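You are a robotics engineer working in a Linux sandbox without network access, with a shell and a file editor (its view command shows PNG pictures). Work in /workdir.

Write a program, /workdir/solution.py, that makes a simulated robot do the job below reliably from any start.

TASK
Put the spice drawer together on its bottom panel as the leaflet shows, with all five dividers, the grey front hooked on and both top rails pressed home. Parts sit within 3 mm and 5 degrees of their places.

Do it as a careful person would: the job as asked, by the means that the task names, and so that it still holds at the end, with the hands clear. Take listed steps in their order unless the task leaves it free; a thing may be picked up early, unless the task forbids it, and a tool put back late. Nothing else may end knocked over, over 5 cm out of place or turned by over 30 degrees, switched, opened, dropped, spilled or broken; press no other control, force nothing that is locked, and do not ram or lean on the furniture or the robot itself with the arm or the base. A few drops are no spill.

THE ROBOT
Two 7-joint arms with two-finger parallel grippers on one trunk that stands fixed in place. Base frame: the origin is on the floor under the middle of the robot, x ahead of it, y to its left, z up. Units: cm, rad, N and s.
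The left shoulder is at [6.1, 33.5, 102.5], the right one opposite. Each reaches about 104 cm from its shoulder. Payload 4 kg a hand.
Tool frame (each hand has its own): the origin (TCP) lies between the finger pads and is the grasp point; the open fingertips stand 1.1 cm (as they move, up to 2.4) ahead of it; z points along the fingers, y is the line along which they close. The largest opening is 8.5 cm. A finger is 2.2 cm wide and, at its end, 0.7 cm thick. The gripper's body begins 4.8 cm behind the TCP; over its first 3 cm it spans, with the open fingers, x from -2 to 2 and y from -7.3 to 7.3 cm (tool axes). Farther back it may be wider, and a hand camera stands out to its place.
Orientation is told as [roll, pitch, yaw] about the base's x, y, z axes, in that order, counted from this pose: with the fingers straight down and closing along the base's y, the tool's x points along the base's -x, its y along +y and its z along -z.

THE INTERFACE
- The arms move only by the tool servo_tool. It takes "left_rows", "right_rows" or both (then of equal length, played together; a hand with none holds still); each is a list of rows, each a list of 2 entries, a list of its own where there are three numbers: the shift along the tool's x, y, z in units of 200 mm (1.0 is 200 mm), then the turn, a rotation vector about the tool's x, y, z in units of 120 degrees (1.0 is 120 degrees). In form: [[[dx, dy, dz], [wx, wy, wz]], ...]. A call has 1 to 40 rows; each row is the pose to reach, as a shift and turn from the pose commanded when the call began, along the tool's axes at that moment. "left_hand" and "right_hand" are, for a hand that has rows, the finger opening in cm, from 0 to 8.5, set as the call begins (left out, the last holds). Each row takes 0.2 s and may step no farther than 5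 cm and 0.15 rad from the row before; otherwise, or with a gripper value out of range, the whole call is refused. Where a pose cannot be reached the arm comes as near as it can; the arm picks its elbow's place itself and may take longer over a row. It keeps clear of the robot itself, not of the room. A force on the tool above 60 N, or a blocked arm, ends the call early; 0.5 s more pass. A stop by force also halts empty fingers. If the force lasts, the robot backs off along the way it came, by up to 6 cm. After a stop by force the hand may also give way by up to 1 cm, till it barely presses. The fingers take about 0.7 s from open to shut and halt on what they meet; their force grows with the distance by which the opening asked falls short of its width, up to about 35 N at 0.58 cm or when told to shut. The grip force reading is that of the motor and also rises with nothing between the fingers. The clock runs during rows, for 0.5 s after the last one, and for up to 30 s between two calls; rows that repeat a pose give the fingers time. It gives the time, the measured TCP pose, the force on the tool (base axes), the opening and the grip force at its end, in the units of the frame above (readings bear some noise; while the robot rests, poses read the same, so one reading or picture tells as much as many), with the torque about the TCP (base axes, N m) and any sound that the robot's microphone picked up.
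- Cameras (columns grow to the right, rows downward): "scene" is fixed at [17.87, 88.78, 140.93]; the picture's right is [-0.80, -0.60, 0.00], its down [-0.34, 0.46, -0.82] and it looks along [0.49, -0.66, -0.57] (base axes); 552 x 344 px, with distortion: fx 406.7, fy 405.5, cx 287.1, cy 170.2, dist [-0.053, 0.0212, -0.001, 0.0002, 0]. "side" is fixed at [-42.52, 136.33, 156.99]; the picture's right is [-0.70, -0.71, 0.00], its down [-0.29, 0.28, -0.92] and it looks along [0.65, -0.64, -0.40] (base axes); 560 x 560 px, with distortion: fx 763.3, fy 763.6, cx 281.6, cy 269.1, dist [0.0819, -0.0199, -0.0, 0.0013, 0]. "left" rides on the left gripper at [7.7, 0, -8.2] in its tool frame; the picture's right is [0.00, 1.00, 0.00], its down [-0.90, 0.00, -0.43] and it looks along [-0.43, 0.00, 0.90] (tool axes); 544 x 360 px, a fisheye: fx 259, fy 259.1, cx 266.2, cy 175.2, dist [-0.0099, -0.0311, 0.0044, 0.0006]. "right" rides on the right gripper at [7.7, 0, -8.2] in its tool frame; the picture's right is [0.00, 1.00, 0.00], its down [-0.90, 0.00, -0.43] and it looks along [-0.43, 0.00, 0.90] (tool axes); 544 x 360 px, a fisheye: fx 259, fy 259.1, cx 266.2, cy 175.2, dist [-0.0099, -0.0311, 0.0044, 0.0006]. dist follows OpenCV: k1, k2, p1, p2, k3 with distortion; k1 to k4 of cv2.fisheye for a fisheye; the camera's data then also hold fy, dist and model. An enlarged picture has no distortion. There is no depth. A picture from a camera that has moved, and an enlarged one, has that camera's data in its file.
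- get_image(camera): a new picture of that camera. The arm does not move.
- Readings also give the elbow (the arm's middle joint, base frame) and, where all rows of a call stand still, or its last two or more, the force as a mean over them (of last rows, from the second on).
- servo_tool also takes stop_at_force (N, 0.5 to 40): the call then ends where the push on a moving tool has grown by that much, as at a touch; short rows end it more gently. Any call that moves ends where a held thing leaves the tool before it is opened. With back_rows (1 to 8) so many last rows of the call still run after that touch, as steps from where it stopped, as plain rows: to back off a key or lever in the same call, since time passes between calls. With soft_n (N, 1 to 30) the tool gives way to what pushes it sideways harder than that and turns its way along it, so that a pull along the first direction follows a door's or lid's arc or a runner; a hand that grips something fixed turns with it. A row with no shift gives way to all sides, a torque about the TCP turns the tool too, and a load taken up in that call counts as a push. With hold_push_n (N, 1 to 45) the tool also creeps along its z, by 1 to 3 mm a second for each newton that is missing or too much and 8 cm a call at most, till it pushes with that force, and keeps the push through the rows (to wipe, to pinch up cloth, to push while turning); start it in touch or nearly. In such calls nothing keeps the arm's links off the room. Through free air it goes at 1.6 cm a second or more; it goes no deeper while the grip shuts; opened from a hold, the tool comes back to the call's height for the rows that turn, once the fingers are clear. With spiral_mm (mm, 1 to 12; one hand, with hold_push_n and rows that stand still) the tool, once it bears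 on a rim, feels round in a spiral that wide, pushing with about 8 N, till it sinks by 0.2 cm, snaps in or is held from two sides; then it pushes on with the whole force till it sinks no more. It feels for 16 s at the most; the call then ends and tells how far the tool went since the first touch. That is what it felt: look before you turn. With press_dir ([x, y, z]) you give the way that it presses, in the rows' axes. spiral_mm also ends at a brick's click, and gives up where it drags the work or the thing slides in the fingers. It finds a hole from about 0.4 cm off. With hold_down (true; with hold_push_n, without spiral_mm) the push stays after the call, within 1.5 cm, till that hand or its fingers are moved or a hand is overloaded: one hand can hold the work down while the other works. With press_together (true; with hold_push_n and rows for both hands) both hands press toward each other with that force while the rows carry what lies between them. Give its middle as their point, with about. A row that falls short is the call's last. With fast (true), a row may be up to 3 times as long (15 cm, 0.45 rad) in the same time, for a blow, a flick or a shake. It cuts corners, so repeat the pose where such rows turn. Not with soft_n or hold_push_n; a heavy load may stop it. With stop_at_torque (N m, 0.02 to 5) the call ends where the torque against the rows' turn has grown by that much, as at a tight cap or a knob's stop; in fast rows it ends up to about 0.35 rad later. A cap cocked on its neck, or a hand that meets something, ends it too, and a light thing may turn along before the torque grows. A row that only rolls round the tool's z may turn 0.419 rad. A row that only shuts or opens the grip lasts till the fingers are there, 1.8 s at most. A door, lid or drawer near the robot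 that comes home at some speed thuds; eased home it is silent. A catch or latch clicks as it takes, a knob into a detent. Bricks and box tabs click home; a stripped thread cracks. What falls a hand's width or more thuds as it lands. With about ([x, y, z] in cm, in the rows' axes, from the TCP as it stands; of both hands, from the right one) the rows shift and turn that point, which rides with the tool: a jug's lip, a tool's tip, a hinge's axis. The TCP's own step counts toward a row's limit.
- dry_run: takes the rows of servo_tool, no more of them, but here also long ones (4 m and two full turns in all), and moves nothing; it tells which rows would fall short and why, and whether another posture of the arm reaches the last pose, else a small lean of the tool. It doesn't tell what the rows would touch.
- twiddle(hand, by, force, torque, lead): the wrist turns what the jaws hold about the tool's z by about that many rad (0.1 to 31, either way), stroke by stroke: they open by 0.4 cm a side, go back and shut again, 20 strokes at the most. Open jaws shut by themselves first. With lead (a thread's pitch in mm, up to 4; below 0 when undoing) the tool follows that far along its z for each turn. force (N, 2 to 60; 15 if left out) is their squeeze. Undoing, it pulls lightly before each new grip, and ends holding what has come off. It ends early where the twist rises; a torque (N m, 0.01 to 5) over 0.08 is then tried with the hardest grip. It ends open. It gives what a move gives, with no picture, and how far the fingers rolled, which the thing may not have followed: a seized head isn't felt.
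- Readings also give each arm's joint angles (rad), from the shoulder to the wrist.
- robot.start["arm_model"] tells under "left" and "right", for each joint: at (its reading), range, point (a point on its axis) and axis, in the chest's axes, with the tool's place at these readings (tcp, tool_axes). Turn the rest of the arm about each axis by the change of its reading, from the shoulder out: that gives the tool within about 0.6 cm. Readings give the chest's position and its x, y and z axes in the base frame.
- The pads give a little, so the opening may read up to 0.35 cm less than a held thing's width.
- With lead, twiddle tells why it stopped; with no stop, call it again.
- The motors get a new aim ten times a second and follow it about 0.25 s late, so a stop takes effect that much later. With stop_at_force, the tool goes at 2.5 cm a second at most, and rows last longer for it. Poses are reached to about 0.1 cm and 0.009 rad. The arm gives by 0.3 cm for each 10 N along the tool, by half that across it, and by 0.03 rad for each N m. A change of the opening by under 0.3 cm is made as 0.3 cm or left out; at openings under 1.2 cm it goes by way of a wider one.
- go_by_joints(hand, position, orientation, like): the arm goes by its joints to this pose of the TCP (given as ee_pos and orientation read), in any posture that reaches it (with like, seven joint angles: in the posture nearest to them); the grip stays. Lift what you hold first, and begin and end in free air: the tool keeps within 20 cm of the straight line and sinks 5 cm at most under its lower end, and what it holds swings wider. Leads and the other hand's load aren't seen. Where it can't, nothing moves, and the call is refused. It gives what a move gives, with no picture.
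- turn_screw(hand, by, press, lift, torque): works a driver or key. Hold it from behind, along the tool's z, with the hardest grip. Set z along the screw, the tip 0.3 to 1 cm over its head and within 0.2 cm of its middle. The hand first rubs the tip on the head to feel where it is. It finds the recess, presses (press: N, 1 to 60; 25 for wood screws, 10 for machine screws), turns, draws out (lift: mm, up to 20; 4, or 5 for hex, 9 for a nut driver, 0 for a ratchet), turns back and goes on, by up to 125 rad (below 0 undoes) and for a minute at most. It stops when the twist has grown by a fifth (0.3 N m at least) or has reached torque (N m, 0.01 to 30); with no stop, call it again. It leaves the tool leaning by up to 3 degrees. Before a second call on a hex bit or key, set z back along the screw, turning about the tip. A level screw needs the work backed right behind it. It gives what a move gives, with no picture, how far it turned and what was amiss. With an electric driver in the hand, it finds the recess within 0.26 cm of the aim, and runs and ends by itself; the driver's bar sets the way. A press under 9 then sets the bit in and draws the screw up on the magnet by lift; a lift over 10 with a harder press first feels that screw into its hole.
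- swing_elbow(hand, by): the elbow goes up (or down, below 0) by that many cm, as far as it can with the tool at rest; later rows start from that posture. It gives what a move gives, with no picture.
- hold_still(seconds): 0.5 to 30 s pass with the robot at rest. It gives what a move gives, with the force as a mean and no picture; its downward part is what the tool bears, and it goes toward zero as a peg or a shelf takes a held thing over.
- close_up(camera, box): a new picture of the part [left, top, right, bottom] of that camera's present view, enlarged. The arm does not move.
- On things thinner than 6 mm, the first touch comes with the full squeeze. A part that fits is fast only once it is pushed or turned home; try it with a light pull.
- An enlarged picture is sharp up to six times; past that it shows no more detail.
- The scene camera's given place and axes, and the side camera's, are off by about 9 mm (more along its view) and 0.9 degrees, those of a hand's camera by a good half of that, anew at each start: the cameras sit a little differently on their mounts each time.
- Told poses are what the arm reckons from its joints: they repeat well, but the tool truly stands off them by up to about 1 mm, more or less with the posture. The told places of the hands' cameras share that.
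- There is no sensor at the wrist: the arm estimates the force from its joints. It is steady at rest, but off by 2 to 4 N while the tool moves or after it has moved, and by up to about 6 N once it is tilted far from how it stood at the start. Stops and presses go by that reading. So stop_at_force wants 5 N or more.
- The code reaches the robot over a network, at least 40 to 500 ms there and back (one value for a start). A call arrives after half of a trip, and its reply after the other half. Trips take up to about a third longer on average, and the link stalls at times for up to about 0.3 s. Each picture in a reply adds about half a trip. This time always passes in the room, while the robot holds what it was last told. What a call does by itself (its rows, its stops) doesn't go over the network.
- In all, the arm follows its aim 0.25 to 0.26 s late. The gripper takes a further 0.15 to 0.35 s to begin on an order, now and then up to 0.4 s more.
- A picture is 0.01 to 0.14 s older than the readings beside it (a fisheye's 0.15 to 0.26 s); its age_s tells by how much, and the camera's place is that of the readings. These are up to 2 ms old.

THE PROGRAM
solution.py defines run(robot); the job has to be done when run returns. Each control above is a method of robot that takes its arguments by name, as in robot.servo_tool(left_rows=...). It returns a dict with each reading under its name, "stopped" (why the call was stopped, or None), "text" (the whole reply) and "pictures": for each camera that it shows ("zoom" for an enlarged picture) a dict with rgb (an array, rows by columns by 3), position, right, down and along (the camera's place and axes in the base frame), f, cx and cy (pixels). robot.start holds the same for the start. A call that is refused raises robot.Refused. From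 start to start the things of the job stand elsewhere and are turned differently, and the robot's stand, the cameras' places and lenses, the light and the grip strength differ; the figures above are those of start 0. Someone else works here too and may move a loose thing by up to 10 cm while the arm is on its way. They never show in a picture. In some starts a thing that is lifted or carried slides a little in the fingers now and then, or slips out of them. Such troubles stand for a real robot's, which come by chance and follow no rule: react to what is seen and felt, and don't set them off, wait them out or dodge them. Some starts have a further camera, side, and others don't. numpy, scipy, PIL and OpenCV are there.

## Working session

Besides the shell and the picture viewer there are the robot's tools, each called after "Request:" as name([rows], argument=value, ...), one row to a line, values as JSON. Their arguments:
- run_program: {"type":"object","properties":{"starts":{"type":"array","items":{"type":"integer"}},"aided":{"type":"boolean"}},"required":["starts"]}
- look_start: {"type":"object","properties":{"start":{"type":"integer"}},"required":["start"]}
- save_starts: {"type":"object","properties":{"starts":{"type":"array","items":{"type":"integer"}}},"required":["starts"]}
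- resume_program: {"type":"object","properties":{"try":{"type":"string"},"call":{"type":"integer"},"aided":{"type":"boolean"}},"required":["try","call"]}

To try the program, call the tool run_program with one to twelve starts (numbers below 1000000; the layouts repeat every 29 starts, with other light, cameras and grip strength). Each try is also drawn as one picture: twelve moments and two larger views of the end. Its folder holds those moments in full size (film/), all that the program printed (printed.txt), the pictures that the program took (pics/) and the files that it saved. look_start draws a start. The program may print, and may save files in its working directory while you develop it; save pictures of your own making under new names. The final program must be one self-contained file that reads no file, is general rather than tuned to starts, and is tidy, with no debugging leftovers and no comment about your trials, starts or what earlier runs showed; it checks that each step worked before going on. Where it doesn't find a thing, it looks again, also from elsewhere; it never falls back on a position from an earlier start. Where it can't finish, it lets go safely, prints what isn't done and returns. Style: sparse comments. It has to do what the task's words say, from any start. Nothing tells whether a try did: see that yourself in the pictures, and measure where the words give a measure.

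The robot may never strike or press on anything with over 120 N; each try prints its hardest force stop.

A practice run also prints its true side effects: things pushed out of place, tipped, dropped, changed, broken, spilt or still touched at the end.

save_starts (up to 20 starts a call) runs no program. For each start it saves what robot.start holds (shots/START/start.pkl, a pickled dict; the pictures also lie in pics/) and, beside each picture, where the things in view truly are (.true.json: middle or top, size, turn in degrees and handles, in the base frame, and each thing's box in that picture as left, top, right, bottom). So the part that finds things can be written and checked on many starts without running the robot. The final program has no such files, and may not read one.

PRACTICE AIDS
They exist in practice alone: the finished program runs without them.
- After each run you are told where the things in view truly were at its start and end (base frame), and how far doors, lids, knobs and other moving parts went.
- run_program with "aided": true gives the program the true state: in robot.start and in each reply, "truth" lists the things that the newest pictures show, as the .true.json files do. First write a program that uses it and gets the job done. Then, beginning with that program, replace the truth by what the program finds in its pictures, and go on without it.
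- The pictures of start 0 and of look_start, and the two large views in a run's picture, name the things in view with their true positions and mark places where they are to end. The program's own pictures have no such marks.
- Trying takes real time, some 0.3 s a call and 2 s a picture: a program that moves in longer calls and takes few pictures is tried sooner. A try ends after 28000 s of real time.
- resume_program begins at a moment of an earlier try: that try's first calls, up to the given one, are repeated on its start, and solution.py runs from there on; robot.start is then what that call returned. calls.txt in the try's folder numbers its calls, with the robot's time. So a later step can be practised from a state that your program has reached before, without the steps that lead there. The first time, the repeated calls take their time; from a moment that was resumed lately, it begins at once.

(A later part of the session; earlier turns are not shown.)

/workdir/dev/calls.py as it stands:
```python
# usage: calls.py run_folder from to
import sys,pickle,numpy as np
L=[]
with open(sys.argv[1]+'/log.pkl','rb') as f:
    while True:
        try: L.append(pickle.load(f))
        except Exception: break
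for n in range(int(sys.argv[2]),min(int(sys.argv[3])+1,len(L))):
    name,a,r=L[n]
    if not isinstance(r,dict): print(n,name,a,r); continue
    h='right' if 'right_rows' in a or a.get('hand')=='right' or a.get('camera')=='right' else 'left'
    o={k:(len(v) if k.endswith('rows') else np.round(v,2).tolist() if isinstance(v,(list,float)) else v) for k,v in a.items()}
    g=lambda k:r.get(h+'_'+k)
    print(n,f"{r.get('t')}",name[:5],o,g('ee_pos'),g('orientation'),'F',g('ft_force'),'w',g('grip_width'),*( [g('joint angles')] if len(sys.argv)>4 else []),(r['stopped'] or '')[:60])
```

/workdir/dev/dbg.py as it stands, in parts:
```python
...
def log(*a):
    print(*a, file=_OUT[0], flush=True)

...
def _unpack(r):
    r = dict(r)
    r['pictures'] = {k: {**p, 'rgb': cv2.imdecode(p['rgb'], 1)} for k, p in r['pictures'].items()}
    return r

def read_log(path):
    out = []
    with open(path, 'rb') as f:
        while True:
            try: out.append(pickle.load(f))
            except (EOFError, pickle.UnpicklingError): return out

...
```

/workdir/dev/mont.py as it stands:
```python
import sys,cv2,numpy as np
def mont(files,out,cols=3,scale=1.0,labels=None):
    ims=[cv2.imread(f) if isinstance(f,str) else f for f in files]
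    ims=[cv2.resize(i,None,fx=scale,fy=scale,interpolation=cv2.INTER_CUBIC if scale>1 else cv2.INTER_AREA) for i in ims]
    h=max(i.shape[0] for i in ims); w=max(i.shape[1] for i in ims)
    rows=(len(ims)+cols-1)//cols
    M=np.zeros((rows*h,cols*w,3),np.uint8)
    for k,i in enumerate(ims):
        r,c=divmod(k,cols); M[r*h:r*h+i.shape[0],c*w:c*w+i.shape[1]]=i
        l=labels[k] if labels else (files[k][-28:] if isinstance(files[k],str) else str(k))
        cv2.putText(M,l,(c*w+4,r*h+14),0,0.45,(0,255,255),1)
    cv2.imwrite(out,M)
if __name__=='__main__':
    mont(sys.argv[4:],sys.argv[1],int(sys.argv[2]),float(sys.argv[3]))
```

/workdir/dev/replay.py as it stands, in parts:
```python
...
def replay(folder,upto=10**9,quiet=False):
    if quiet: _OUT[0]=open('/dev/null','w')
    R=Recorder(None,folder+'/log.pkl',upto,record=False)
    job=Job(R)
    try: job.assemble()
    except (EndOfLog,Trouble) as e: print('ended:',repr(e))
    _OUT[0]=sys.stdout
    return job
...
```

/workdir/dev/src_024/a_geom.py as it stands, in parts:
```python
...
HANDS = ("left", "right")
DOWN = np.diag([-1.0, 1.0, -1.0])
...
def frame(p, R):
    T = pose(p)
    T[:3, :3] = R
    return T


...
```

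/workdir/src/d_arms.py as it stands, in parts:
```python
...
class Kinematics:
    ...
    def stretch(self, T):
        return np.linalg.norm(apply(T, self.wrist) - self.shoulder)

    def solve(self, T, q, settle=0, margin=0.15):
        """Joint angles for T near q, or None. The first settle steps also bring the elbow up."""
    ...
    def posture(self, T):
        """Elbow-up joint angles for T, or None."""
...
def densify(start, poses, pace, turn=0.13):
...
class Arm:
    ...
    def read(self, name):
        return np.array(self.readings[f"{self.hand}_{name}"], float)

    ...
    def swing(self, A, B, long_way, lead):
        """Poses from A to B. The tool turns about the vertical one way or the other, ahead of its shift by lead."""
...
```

View /workdir/runs/026_start143/film.png

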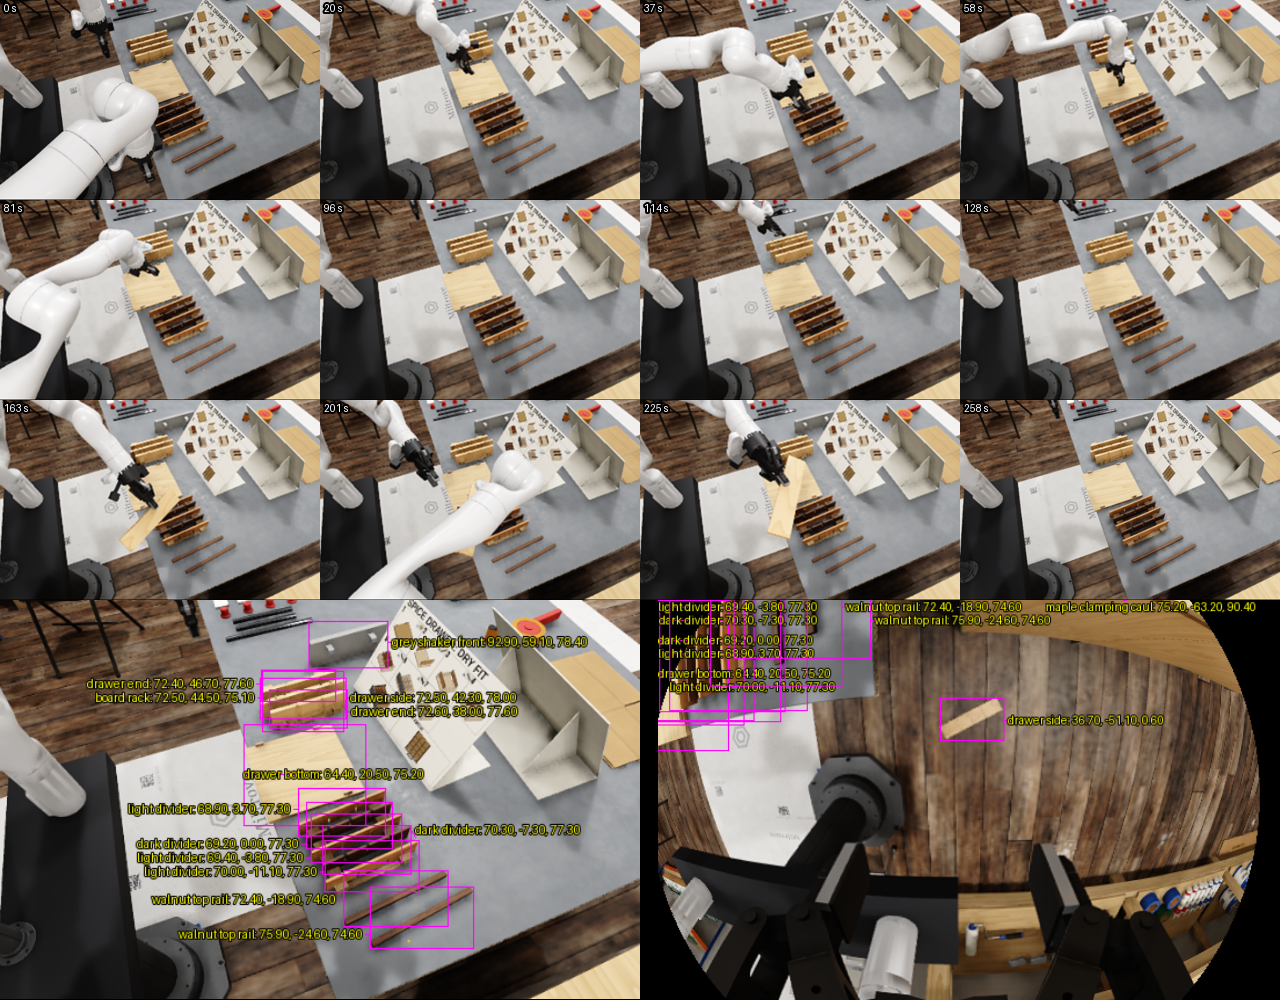

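```bash
cd /workdir && python3 dev/calls.py runs/026_start143 93 126 j | cut -c1-260; sed -n 136,200p runs/026_start142/trace.txt | cut -c1-260
```

```text
93 188.9 servo {'left_rows': 1} [49.01, 46.0, 104.96] [0.0, 0.002, -3.14] F [0.0, 0.8, -1.3] w 2.65 [-0.175, 0.339, 0.176, 1.435, -0.061, 1.372, 0.353] 
94 191.3 servo {'right_rows': 8} [54.57, -12.75, 99.24] [-0.391, 0.009, -2.091] F [0.7, -0.9, -0.9] w 5.6 [-0.058, 0.881, -0.778, 0.937, 0.227, 1.686, 0.499] 
95 197.0 servo {'left_rows': 25, 'left_hand': 2.9} [48.66, 36.03, 105.02] [-0.307, 0.086, -0.37] F [-0.2, 2.3, -0.3] w 2.92 [0.171, 0.504, 0.667, 1.312, -0.449, 1.712, -2.306] 
96 200.9 servo {'left_rows': 16} [47.83, 6.06, 105.13] [-1.26, 0.246, 0.391] F [0.3, 0.1, -2.1] w 2.92 [0.354, 0.429, 0.513, 2.21, -1.677, 1.389, -2.421] 
97 201.8 servo {'left_rows': 1, 'left_hand': 2.9} [47.78, 6.14, 105.26] [-1.266, 0.251, 0.384] F [0.8, 0.8, -2.3] w 2.92 [0.347, 0.433, 0.511, 2.206, -1.67, 1.401, -2.423] 
98 None get_i {'camera': 'right'} None None F None w None None 
99 None get_i {'camera': 'left'} None None F None w None None 
100 203.7 servo {'left_rows': 3, 'left_hand': 2.9} [50.72, -3.05, 102.55] [-1.244, 0.266, 0.389] F [-0.1, 1.8, -2.6] w 2.92 [0.534, 0.538, 0.435, 2.1, -1.887, 1.248, -2.466] 
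101 None get_i {'camera': 'left'} None None F None w None None 
102 204.9 servo {'left_rows': 1} [52.97, -4.47, 101.36] [-1.244, 0.266, 0.389] F [0.1, 3.9, -3.0] w 2.92 [0.534, 0.6, 0.415, 2.026, -1.915, 1.237, -2.48] 
103 207.0 servo {'left_rows': 7, 'stop_at_force': 8} [55.4, -5.81, 100.16] [-1.244, 0.266, 0.389] F [0.3, 2.3, -2.5] w 2.92 [0.531, 0.661, 0.398, 1.946, -1.936, 1.225, -2.501] 
104 209.2 servo {'left_rows': 5, 'left_hand': 0.0} [55.4, -5.76, 100.14] [-1.241, 0.264, 0.391] F [0.6, 2.1, -0.9] w 1.28 [0.532, 0.66, 0.4, 1.946, -1.934, 1.222, -2.503] 
105 None get_i {'camera': 'left'} None None F None w None None 
106 210.6 servo {'right_rows': 2} [54.56, -12.75, 99.27] [-0.393, 0.01, -2.093] F [-0.7, -1.4, 0.0] w 5.6 [-0.059, 0.881, -0.778, 0.937, 0.225, 1.686, 0.501] 
107 212.7 servo {'right_rows': 5, 'right_hand': 7.0} [54.58, -12.67, 99.28] [-0.393, 0.012, -2.093] F [-1.6, -0.9, -1.1] w 7.0 [-0.058, 0.883, -0.778, 0.934, 0.225, 1.686, 0.499] 
108 214.0 servo {'right_rows': 3} [56.51, -13.87, 104.84] [-0.393, 0.012, -2.093] F [-0.6, -0.7, -0.7] w 7.0 [-0.005, 0.901, -0.757, 0.674, 0.229, 1.906, 0.529] 
109 215.6 servo {'right_rows': 3} [57.63, -14.6, 108.12] [-0.386, 0.014, -2.093] F [0.4, -0.1, -0.5] w 7.0 [0.101, 0.895, -0.438, 0.466, 0.023, 2.053, 0.635] 
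110 216.9 servo {'right_rows': 3} [51.75, -15.84, 113.0] [-0.382, 0.016, -2.094] F [-0.9, -1.9, -0.9] w 7.0 [0.031, 0.696, -0.471, 0.71, -0.026, 2.005, 0.607] 
111 217.8 servo {'right_rows': 1} [51.7, -15.68, 113.15] [-0.395, 0.014, -2.093] F [-0.4, -1.0, -0.7] w 7.0 [0.035, 0.705, -0.471, 0.691, -0.031, 2.023, 0.602] 
112 220.3 go_by {'hand': 'right', 'position': [49.0, -46.0, 110.0], 'orientation': [0.0, 0.0, 3.14], 'like': [-0.3, 0.33, -0.0, 1.29, 0.0, 1.53, 0.3]} [48.98, -46.05, 110.03] [0.003, 0.002, -3.138] F [0.1, 0.1, -1.4] w 7.0 [-0.305, 0.326, -0.012, 1.288, 0.007,
113 221.6 servo {'right_rows': 3} [48.96, -45.93, 104.94] [-0.004, -0.004, 3.14] F [0.0, -1.0, -0.7] w 7.0 [-0.307, 0.344, -0.014, 1.426, 0.002, 1.375, 0.291] 
114 223.1 servo {'left_rows': 4} [55.4, -5.76, 102.75] [-1.243, 0.263, 0.391] F [0.3, 2.9, -3.0] w 1.28 [0.552, 0.609, 0.426, 1.929, -1.895, 1.206, -2.574] 
115 None get_i {'camera': 'left'} None None F None w None None 
116 225.0 servo {'left_rows': 4} [55.42, -5.8, 114.74] [-1.241, 0.264, 0.391] F [0.3, 2.2, -4.9] w 1.28 [0.571, 0.394, 0.433, 1.778, -1.669, 1.098, -2.941] 
117 go_by_joints {'hand': 'left', 'position': [61.0943811166714, 31.87789757952226, 102.10756086557532], 'orientation': [2.0991287105420753e-05, 0.7018955919503265, -3.136617457487313], 'like': [0.036828626235171844, 0.22069756889124847, 0.006146740442265627, 
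118 226.7 servo {'left_rows': 4} [55.41, -5.8, 116.14] [-1.243, 0.264, 0.391] F [0.8, 2.0, -5.0] w 1.28 [0.595, 0.38, 0.466, 1.754, -1.649, 1.107, -2.988] 
119 232.3 servo {'left_rows': 4} [55.2, -5.71, 120.15] [-1.266, 0.247, 0.391] F [-0.5, 2.2, -3.4] w 1.28 [0.342, 0.312, 0.117, 1.7, -1.539, 0.976, -3.063] 
120 241.0 servo {'left_rows': 40, 'stop_at_force': 6} [55.23, -5.7, 100.57] [-1.266, 0.247, 0.39] F [0.9, 1.6, -3.2] w 1.28 [0.316, 0.635, 0.087, 1.957, -1.922, 1.073, -2.391] 
121 241.8 servo {'left_rows': 1, 'stop_at_force': 6} [55.23, -5.72, 100.15] [-1.267, 0.247, 0.39] F [0.7, 1.6, -3.4] w 1.28 [0.314, 0.644, 0.086, 1.96, -1.929, 1.077, -2.377] 
122 242.9 servo {'left_rows': 2} [55.23, -5.73, 100.14] [-1.266, 0.247, 0.39] F [0.7, 1.5, -3.5] w 1.28 [0.316, 0.644, 0.086, 1.96, -1.929, 1.077, -2.377] 
123 245.0 servo {'left_rows': 5, 'left_hand': 2.68} [55.22, -5.73, 100.14] [-1.266, 0.247, 0.39] F [0.2, 2.1, -2.2] w 2.72 [0.316, 0.644, 0.086, 1.96, -1.929, 1.077, -2.377] 
124 246.1 servo {'left_rows': 2} [55.2, -5.7, 103.62] [-1.264, 0.247, 0.391] F [-0.6, 2.8, -1.0] w 2.72 [0.312, 0.569, 0.08, 1.936, -1.869, 1.038, -2.485] 
125 247.4 servo {'left_rows': 3} [55.21, -5.73, 108.61] [-1.264, 0.247, 0.39] F [-1.4, 1.5, -2.2] w 2.72 [0.311, 0.475, 0.077, 1.885, -1.775, 0.997, -2.649] 
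126 256.7 go_by {'hand': 'left', 'position': [49.0, 46.0, 110.0], 'orientation': [0.0, 0.0, 3.14], 'like': [-0.3, 0.33, -0.0, 1.29, -0.0, 1.53, 0.3]} [48.95, 45.99, 109.98] [0.0, 0.001, 3.14] F [-1.6, 1.0, 0.6] w 2.72 [-0.272, 0.325, 0.035, 1.293, -0.01, 1.524
  DROP dark at [57.53 26.32 84.63]/172.3 row 8/12
  [264-264] locate((view)) -> 0.779 
  [262-264] check(left, dark@[57.5  26.28 85.78]/172.4, [ 0.  -3.6  1.2]/180.0, False) -> True [ 2.5  0.1  0.   0.   0.  -0.7] true dark[57.2, 26.4, 80.5]/-98/t16/z[75.2, 85.7] panel[58.0, 29.9, 75.2]/-98/t0/z[74.0, 76.4]
[264 t=457] fit_next(dark) ...
  [264-264] plan(dark) -> left dark@[55.73  0.18 74.79]/172.1 -> [58.44 33.47 75.21]/172.5 cost 0.0 G [0.7 0.  5. ] tilt 0.55 
  [266-266] confirm(dark@[55.73  0.18 74.79]/172.1, view) -> True dark@[55.53  0.3  74.8 ]/172.2 0.99 true dark[55.5, 0.3, 77.3]/-98/t0/z[74.8, 79.8]
  [268-271] close_on(left, dark@[55.53  0.3  74.8 ]/172.2, [0.7 0.  5. ] z[-0.52  0.   -0.85], (0.200,0.200,0.030,0.005,0.003,0.020), 0.750) -> None off [ 0.1  0.4  0.6 -2.   0.5 -2.7] F [-1.2  1.3 -0.3] M [-0.05 -0.19 -0.03] w 0.61
  [264-271] take(dark) -> left dark@[55.5   0.24 74.8 ]/172.3 -> [58.44 33.47 75.21]/172.5 cost 0.0 G [0.7 0.  5. ] tilt 0.55 
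  [273-273] measure_hold(left, (view)) -> True [0.97] [55.48  0.25 77.31] true dark[55.5, 0.3, 79.8]/-98/t0/z[77.3, 82.3]
  [277-277] locate((view,view)) -> 0.790 
  [277-277] measure_hold(left, (view,view)) -> True [0.97, 0.98] [58.44 33.46 82.86] true dark[58.2, 31.6, 75.5]/49/t90/z[75.2, 75.8] dark[58.5, 33.5, 85.3]/-98/t0/z[82.8, 87.8]
  [275-277] sight(left) -> True hold [-0.   0.   0.2 -0.2 -0.3  4.5] base [-0.4  0.2  0.1 -1. ]
  [281-281] locate((view,view,view)) -> 0.795 
  [281-281] measure_hold(left, (view,view,view)) -> True [0.98, 0.98, 1.0] [58.32 33.46 81.12] true dark[58.2, 31.6, 75.5]/49/t90/z[75.2, 75.8] dark[58.4, 33.5, 83.6]/-98/t0/z[81.1, 86.1]
  [278-281] sight(left) -> True hold [ 0.3  0.2  0.1 -0.5 -0.6  4. ] base [-0.3 -0.3  0.1  0.4]
  [281-284] settle(left, [58.35 33.49 81.11]/172.5) -> None [ 0.2 -0.2 -0.2  5.1 -0.1 -0. ]
  [287-287] locate((view,view)) -> 0.799 
  [287-287] measure_hold(left, (view,view)) -> True [0.98, 0.97] [58.38 33.52 80.21] true dark[58.2, 31.6, 75.5]/50/t90/z[75.2, 75.8] dark[58.4, 33.5, 82.7]/-98/t0/z[80.1, 85.2]
  [285-287] sight(left) -> True hold [-0.1 -0.   0.3 -0.8 -1.1  3.2] base [0.1 0.1 0.3 0.6]
  [277-287] enter(left, [0.  3.6 1.2]/180.0) -> None miss [-0.2  0.2 49.6 -2.  -2.6 -2.9] F [-1.3  0.  -0.5] M [ 0.03 -0.21  0.13] w 0.61
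  [290-290] locate((view,view)) -> 0.846 
  [290-290] measure_hold(left, (view,view)) -> True [0.96, 0.96] [58.36 33.51 75.8 ] true dark[58.2, 31.6, 75.5]/46/t90/z[75.2, 75.8] dark[58.4, 33.5, 78.3]/-98/t0/z[75.8, 80.8]
  [288-290] sight(left) -> True hold [ 0.1 -0.  -0.1 -0.8 -0.6  4.2] base [ 0.3  0.5 -0.  -0.5]
  [294-294] locate((view,view)) -> 0.842 
  [294-294] measure_hold(left, (view,view)) -> True [0.96, 0.95] [58.3  33.58 75.78] true dark[58.2, 31.6, 75.5]/49/t90/z[75.2, 75.8] dark[58.4, 33.6, 78.3]/-98/t0/z[75.8, 80.8]
  [292-294] sight(left) -> True hold [ 0.2 -0.  -0.1 -0.9 -0.8  4.4] base [-0.4  0.2 -0.2  0.4]
  [298-298] locate((view,view)) -> 0.848 
  [298-298] measure_hold(left, (view,view)) -> True [0.95, 0.96] [58.32 33.48 75.79] true dark[58.2, 31.6, 75.5]/49/t90/z[75.2, 75.8] dark[58.4, 33.5, 78.3]/-98/t0/z[75.8, 80.8]
  [296-298] sight(left) -> True hold [ 0.1 -0.  -0.1 -0.9 -1.1  4.2] base [ 0.1 -0.1 -0.1 -0.3]
  [302-302] locate((view,view)) -> 0.835 
  [302-302] measure_hold(left, (view,view)) -> True [0.97, 0.94] [58.42 33.59 75.81] true dark[58.2, 31.6, 75.5]/49/t90/z[75.2, 75.8] dark[58.5, 33.6, 78.3]/-98/t0/z[75.8, 80.8]
  [300-302] sight(left) -> True hold [ 0.1  0.  -0.  -0.9 -1.1  4.7] base [ 0.   0.4  0.  -0.2]
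  [306-306] locate((view,view)) -> 0.836 
  [306-306] measure_hold(left, (view,view)) -> True [0.97, 0.96] [58.31 33.57 75.8 ] true dark[58.2, 31.6, 75.5]/49/t90/z[75.2, 75.8] dark[58.4, 33.6, 78.3]/-98/t0/z[75.8, 80.8]
  [304-306] sight(left) -> True hold [ 0.4  0.  -0.  -0.9 -9.8  4.8] base [-0.1 -0.3 -0.   0.4]
  [310-310] locate((view,view)) -> 0.844 
  [310-310] measure_hold(left, (view,view)) -> True [0.98, 0.97] [58.33 33.6  75.82] true dark[58.1, 31.6, 75.5]/49/t90/z[75.2, 75.8] dark[58.4, 33.6, 78.3]/-98/t1/z[75.7, 81.0]
  [308-310] sight(left) -> True hold [ 0.4  0.   0.  -1.  -8.3  4.9] base [-0.3  0.2  0.   0.5]
  [314-314] locate((view,view)) -> 0.836 
  [314-314] measure_hold(left, (view,view)) -> True [0.96, 0.97] [58.36 33.4  75.82] true dark[58.1, 31.6, 75.5]/45/t90/z[75.2, 75.8] dark[58.4, 33.4, 78.3]/-98/t0/z[75.7, 80.9]
  [312-314] sight(left) -> True hold [ 0.4  0.   0.  -1.  -8.8  5.3] base [ 0.1 -0.6  0.  -1.3]
  [318-318] locate((view,view)) -> 0.831 
  [318-318] measure_hold(left, (view,view)) -> True [0.95, 0.92] [58.35 33.57 75.81] true dark[58.1, 31.6, 75.5]/49/t90/z[75.2, 75.8] dark[58.4, 33.6, 78.3]/-98/t0/z[75.7, 80.9]
  [316-318] sight(left) -> True hold [ 0.4 -0.   0.1 -1.  -9.   5.3] base [-0.2  0.2  0.   1. ]
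  [322-322] locate((view,view)) -> 0.846 
  [322-322] measure_hold(left, (view,view)) -> True [0.96, 0.96] [58.29 33.59 75.82] true dark[58.1, 31.6, 75.5]/49/t90/z[75.2, 75.8] dark[58.4, 33.6, 78.3]/-98/t1/z[75.7, 80.9]
  [320-322] sight(left) -> True hold [ 0.4  0.   0.  -1.1 -8.6  5.7] base [ 0.1  0.2  0.1 -0.2]
  [326-326] locate((view,view)) -> 0.835 
  [326-326] measure_hold(left, (view,view)) -> True [0.96, 0.93] [58.38 33.59 75.8 ] true dark[58.1, 31.6, 75.5]/49/t90/z[75.2, 75.8] dark[58.5, 33.6, 78.3]/-98/t1/z[75.7, 80.9]
  [324-326] sight(left) -> True hold [ 0.3  0.   0.1 -1.1 -4.9  5.7] base [-0.1  0.1 -0.1  0.5]
  [287-326] sink(left, [58.38 33.48 75.23]/172.5, g) -> False miss [ 0.2 -1.2  5.6 -5.7 -8.3  1. ] F [-0.7 -0.2  0.3] M [ 0.04 -0.08  0.17] w 0.61
[326 t=526] put_back(left) ...
  [332-332] measure_hold(left, (view)) -> True [0.96] [55.57  0.28 77.84] true dark[55.6, 0.3, 80.3]/-98/t0/z[77.8, 82.9]
  [334-339] settle(left, [55.5   0.24 76.8 ]/172.3) -> None [-0.1  0.1  0.5  0.3 -2.3 -2.4]
  [339-340] sink(left, [55.5   0.24 74.8 ]/172.3, glance) -> True miss [-0.6  0.4 -0.1  0.3  2.7 -0.4] F [-0.2  1.1  3.3] M [-0.16 -0.38  0.14] w 0.61
  [326-340] put_back(left) -> True 
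  [343-345] view_of((57.884,30.005), left) -> view 
      cand side 0.91@56,19/-7 0.63@47,30/-98 0.63@47,33/82 0.62@47,33/-98 0.60@56,19/172 0.57@60,41/172
  [345-345] locate((view)) -> 0.787 
  [345-345] locate((view)) -> 0.787 
  [345-345] locate((view)) -> 0.401 
  [345-345] locate((view)) -> 0.405 
  [345-345] locate((view)) -> 0.379 
  [345-345] locate((view)) -> 0.398 
  [345-345] locate((view)) -> 0.383 
```

View /workdir/runs/026_start142/film.png

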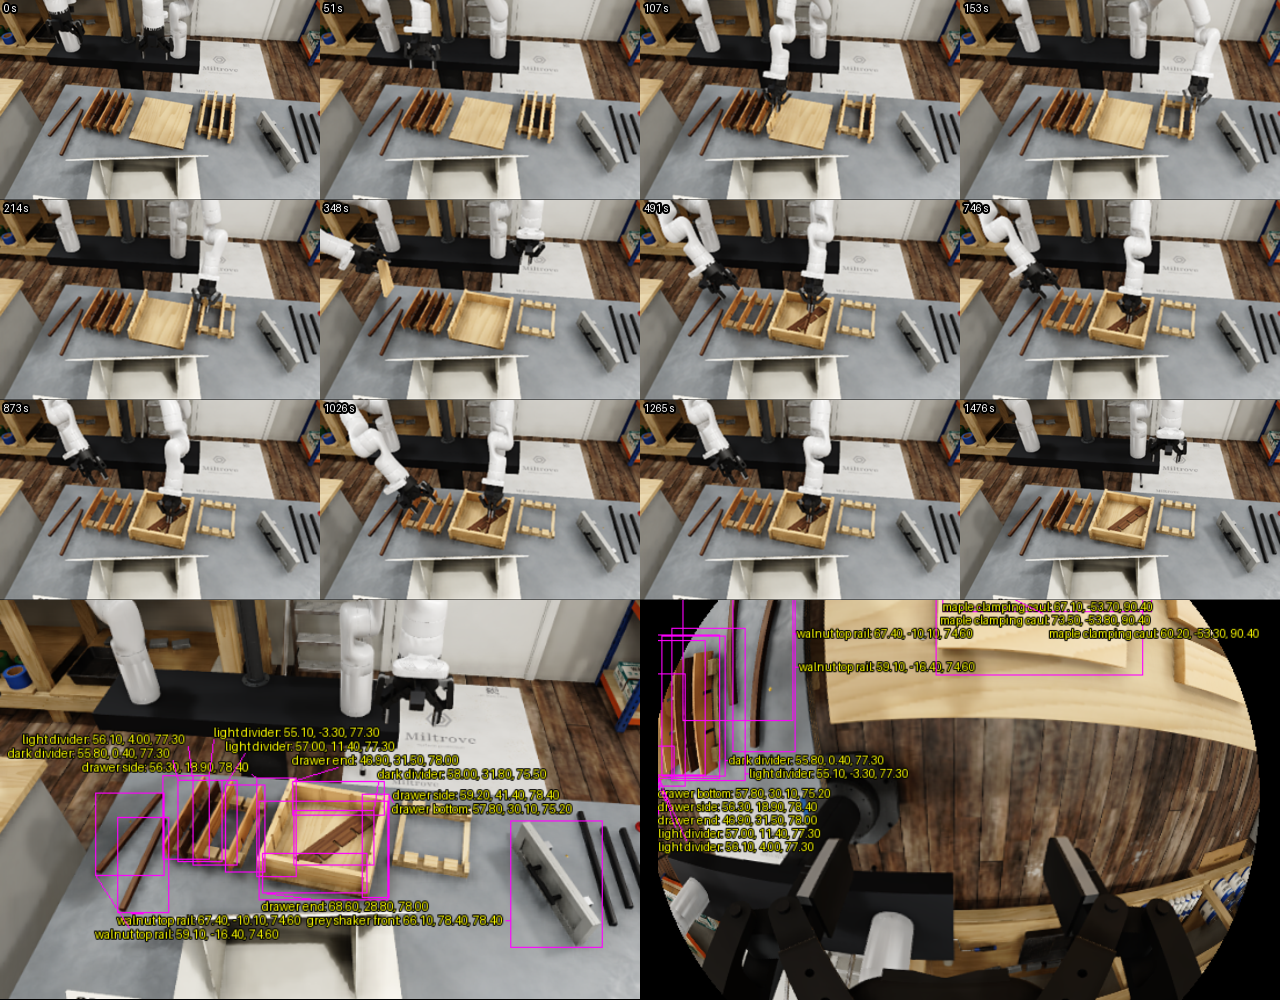

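```bash
cd /workdir && cat > dev/t24.py <<'E'
import sys; sys.argv=['x']
exec(open('/workdir/dev/replay.py').read())
L=read_log('/workdir/runs/026_start143/log.pkl')
class R: start=_unpack(L[0][2])
rd=dict(R.start); arms=[Arm(R,h,rd) for h in HANDS]; arms[0].other,arms[1].other=arms[::-1]
rd.update(L[114][2]); a=arms[0]; a.aim=a.T
print(a.kin.limits)
B=frame((61.09,31.88,90.1),Rotation.from_euler('xyz',[0,0.7019,-3.1366]).as_matrix()@DOWN)
print(a.q,a.kin.posture(B), a.kin.posture(a.T))
for lw,lead in itertools.product((False,True),(0,1,-1)):
    rows=densify(a.aim,a.swing(a.aim,B,lw,lead),8,0.3); q=a.q
    for i,T in enumerate(rows):
        q2=a.kin.solve(T,q,settle=1,margin=0.08)
        if q2 is None: break
        q=q2
    print(lw,lead,i,len(rows),q,a.kin.stretch(T))
E
python3 dev/t24.py
```

```text
[[-3.054  3.054]
 [-2.199  2.199]
 [-3.054  3.054]
 [ 0.035  2.531]
 [-3.054  3.054]
 [-2.042  2.042]
 [-3.054  3.054]]
[ 0.552  0.609  0.426  1.929 -1.895  1.206 -2.574] [ 0.07   0.451  0.051  2.129 -0.014 -0.14  -0.023] [-0.482  1.116 -1.368  1.89  -0.427 -0.029  2.894]
False 0 7 10 [ 0.3    0.365  0.105  2.16  -2.791  0.161 -2.974] 36.3991108179432
False 1 3 13 [ 0.749  0.451  0.181  2.205 -2.95   0.758 -2.047] 34.94518521979384
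False -1 1 13 [ 0.333  0.581  0.32   1.852 -1.579  1.145 -2.849] 47.40402132690071
True 0 2 15 [ 0.185  0.857  0.138  1.257 -1.194  1.564 -2.941] 67.73863942700386
True 1 3 22 [ 0.213  0.969  0.048  1.056 -1.178  1.702 -2.891] 68.99999999999999
True -1 2 22 [ 0.204  0.625  0.223  1.72  -1.376  1.2   -2.968] 53.54328424026922
```

```bash
cd /workdir && sed -n 300,316p runs/026_start140/trace.txt | cut -c1-260; sed -n 274,290p runs/026_start141/trace.txt | cut -c1-260; sed -n 203,212p runs/026_start141/trace.txt | cut -c1-260
```

```text
  [529-531] check(right, rail@[66.45 26.47 80.94]/15.3, [  0.   -11.35   6.8 ]/180.0, True) -> True [-0.  -0.8  0.   0.   0.  -0.3] true rail[66.5, 26.1, 81.5]/-75/t0/z[80.8, 82.1] panel[69.5, 15.2, 75.2]/105/t0/z[74.0, 76.4]
[533 t=891] fit_next(rail) ...
  [533-533] plan(rail) -> right rail@[ 68.13 -32.84  74.02]/163.1 -> [72.41  4.27 80.84]/-164.6 cost 0.0 G [0.7 0.  2.8] tilt 0.55 
  [536-536] confirm(rail@[ 68.13 -32.84  74.02]/163.1, view) -> True rail@[ 68.23 -32.64  74.  ]/163.2 1.00 true rail[68.2, -32.9, 74.6]/-107/t0/z[74.0, 75.3]
  [537-540] close_on(right, rail@[ 68.23 -32.64  74.  ]/163.2, [0.7 0.  2.8] z[-0.52  0.   -0.85], (0.200,0.200,0.030,0.005,0.003,0.020), 0.750) RAISED Trouble: the fingers did not close on the rail
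  [543-545] view_of((67.485,-32.639)) -> view 
      cand rail 1.00@76,-31/163 0.82@71,3/15 0.43@65,-67/95 0.42@65,-55/83 0.27@69,-64/97
  found (rail@[ 75.55 -31.11  74.01]/163.2)
  [533-545] take(rail) -> None 
[545 t=909] fit_next(rail) ...
  [545-545] plan(rail) -> right rail@[ 75.55 -31.11  74.01]/163.2 -> [72.41  4.27 80.84]/-164.6 cost 0.0 G [0.7 0.  2.8] tilt 0.55 
  [549-549] confirm(rail@[ 75.55 -31.11  74.01]/163.2, view) -> True rail@[ 75.64 -31.11  74.  ]/163.1 1.00 true rail[75.6, -31.2, 74.6]/-107/t0/z[74.0, 75.3]
  [550-553] close_on(right, rail@[ 75.64 -31.11  74.  ]/163.1, [0.7 0.  2.8] z[-0.52  0.   -0.85], (0.200,0.200,0.030,0.005,0.003,0.020), 0.750) -> None off [ 0.6 -2.  -0.1 -3.9  2.   3.5] F [-0.9 -0.7  1.4] M [ 0.25 -0.13  0.18] w 1.29
  [545-553] take(rail) -> right rail@[ 75.69 -30.94  74.  ]/163.2 -> [72.41  4.27 80.84]/-164.6 cost 0.0 G [0.7 0.  2.8] tilt 0.55 
  [555-555] measure_hold(right, (view)) -> True [1.0] [ 75.7  -30.96  76.57] true rail[75.7, -31.2, 77.2]/-107/t0/z[76.5, 77.8]
  [561-561] locate((view,view)) -> 0.898 
  [561-561] measure_hold(right, (view,view)) -> True [1.0, 1.0] [72.44  4.22 83.56] true rail[72.5, 4.0, 84.2]/-75/t1/z[83.5, 84.8]
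  [461-463] check(right, rail@[65.08 21.21 80.8 ]/-177.3, [ 0.   11.35  6.8 ]/180.0, True) -> True [-0.  -0.1  0.   0.   0.   0.7] true rail[65.1, 21.0, 81.5]/93/t0/z[80.8, 82.1] panel[65.7, 9.7, 75.2]/-87/t0/z[74.0, 76.4]
[464 t=1020] fit_next(rail) ...
  [464-464] plan(rail) -> right rail@[ 69.73 -30.67  74.01]/173.5 -> [66.12 -1.63 80.8 ]/-177.3 cost 0.0 G [0.7 0.  2.8] tilt 0.55 
  [467-467] confirm(rail@[ 69.73 -30.67  74.01]/173.5, view) -> True rail@[ 69.68 -30.69  74.  ]/173.5 1.00 true rail[69.8, -30.7, 74.6]/84/t0/z[74.0, 75.3]
  [468-471] close_on(right, rail@[ 69.68 -30.69  74.  ]/173.5, [0.7 0.  2.8] z[-0.52  0.   -0.85], (0.200,0.200,0.030,0.005,0.003,0.020), 0.750) RAISED Trouble: the fingers did not close on the rail
  [474-476] view_of((69.051,-30.598)) -> view 
      cand rail 1.00@61,-30/173 0.84@66,-3/3 0.75@59,-29/173 0.59@36,-40/7 0.00@66,-1/2
  found (rail@[ 61.34 -29.7   73.99]/172.9)
  [464-476] take(rail) -> None 
[476 t=1044] fit_next(rail) ...
  [476-476] plan(rail) -> right rail@[ 61.34 -29.7   73.99]/172.9 -> [66.12 -1.63 80.8 ]/-177.3 cost 0.0 G [0.7 0.  2.8] tilt 0.55 
  [478-478] confirm(rail@[ 61.34 -29.7   73.99]/172.9, view) -> True rail@[ 61.34 -29.7   74.  ]/172.8 1.00 true rail[61.4, -29.7, 74.6]/83/t0/z[74.0, 75.3]
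  [479-482] close_on(right, rail@[ 61.34 -29.7   74.  ]/172.8, [0.7 0.  2.8] z[-0.52  0.   -0.85], (0.200,0.200,0.030,0.005,0.003,0.020), 0.750) -> None off [-0.7  0.1  0.1  1.8  2.5 -1.6] F [-0.9 -2.   3.4] M [ 0.15 -0.3   0.11] w 1.27
  [476-482] take(rail) -> right rail@[ 61.32 -29.69  74.  ]/172.8 -> [66.12 -1.63 80.8 ]/-177.3 cost 0.0 G [0.7 0.  2.8] tilt 0.55 
  [484-484] measure_hold(right, (view)) -> True [1.0] [ 61.21 -29.69  76.51] true rail[61.3, -29.7, 77.1]/83/t0/z[76.5, 77.8]
  [490-490] locate((view,view)) -> 0.914 
  [490-490] measure_hold(right, (view,view)) -> True [0.97, 0.98] [66.1  -1.69 83.71] true rail[66.2, -1.7, 84.3]/93/t0/z[83.6, 85.0]
  [328-336] take(light) -> right light@[ 70.34 -24.87  74.8 ]/177.6 -> [65.67  9.74 75.21]/-87.3 cost 0.1 G [0.8 0.  5. ] tilt 0.70 
  [338-338] measure_hold(right, (view)) -> True [0.97] [ 70.29 -24.89  77.29] true light[70.4, -24.9, 79.8]/-92/t0/z[77.3, 82.3]
  DROP light at [65.58  9.77 84.46]/-87.2 row 19/22
  [346-346] locate((view)) -> 0.894 
  [344-346] check(right, light@[65.61  9.71 82.78]/-87.3, [0.  0.  1.2]/-90.0, False) -> True [ 0.   0.1  0.   0.   0.  -0.7] true light[65.6, 9.7, 77.7]/3/t0/z[75.2, 80.2] panel[65.7, 9.7, 75.2]/-87/t0/z[74.0, 76.4]
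[346 t=774] fit_next(light) ...
  [346-346] plan(light) -> left light@[ 70.87 -10.15  74.83]/177.7 -> [70.95  9.93 75.2 ]/92.8 cost 0.1 G [0.7 0.  5. ] tilt 0.55 
  [351-351] confirm(light@[ 70.87 -10.15  74.83]/177.7, view) -> True light@[70.92 -9.98 74.8 ]/177.6 1.00 true light[71.0, -10.1, 77.3]/-92/t0/z[74.8, 79.8]
  [352-355] close_on(left, light@[70.92 -9.98 74.8 ]/177.6, [0.7 0.  5. ] z[-0.52  0.   -0.85], (0.200,0.200,0.030,0.005,0.003,0.020), 0.750) -> None off [ 0.4 -0.   0.1 -0.9  4.2  5.4] F [-0.5  0.4 -0.3] M [-0.2  -0.22 -0.11] w 0.6
  [346-355] take(light) -> left light@[70.92 -9.94 74.8 ]/177.3 -> [70.95  9.93 75.2 ]/92.8 cost 0.1 G [0.7 0.  5. ] tilt 0.55 
```

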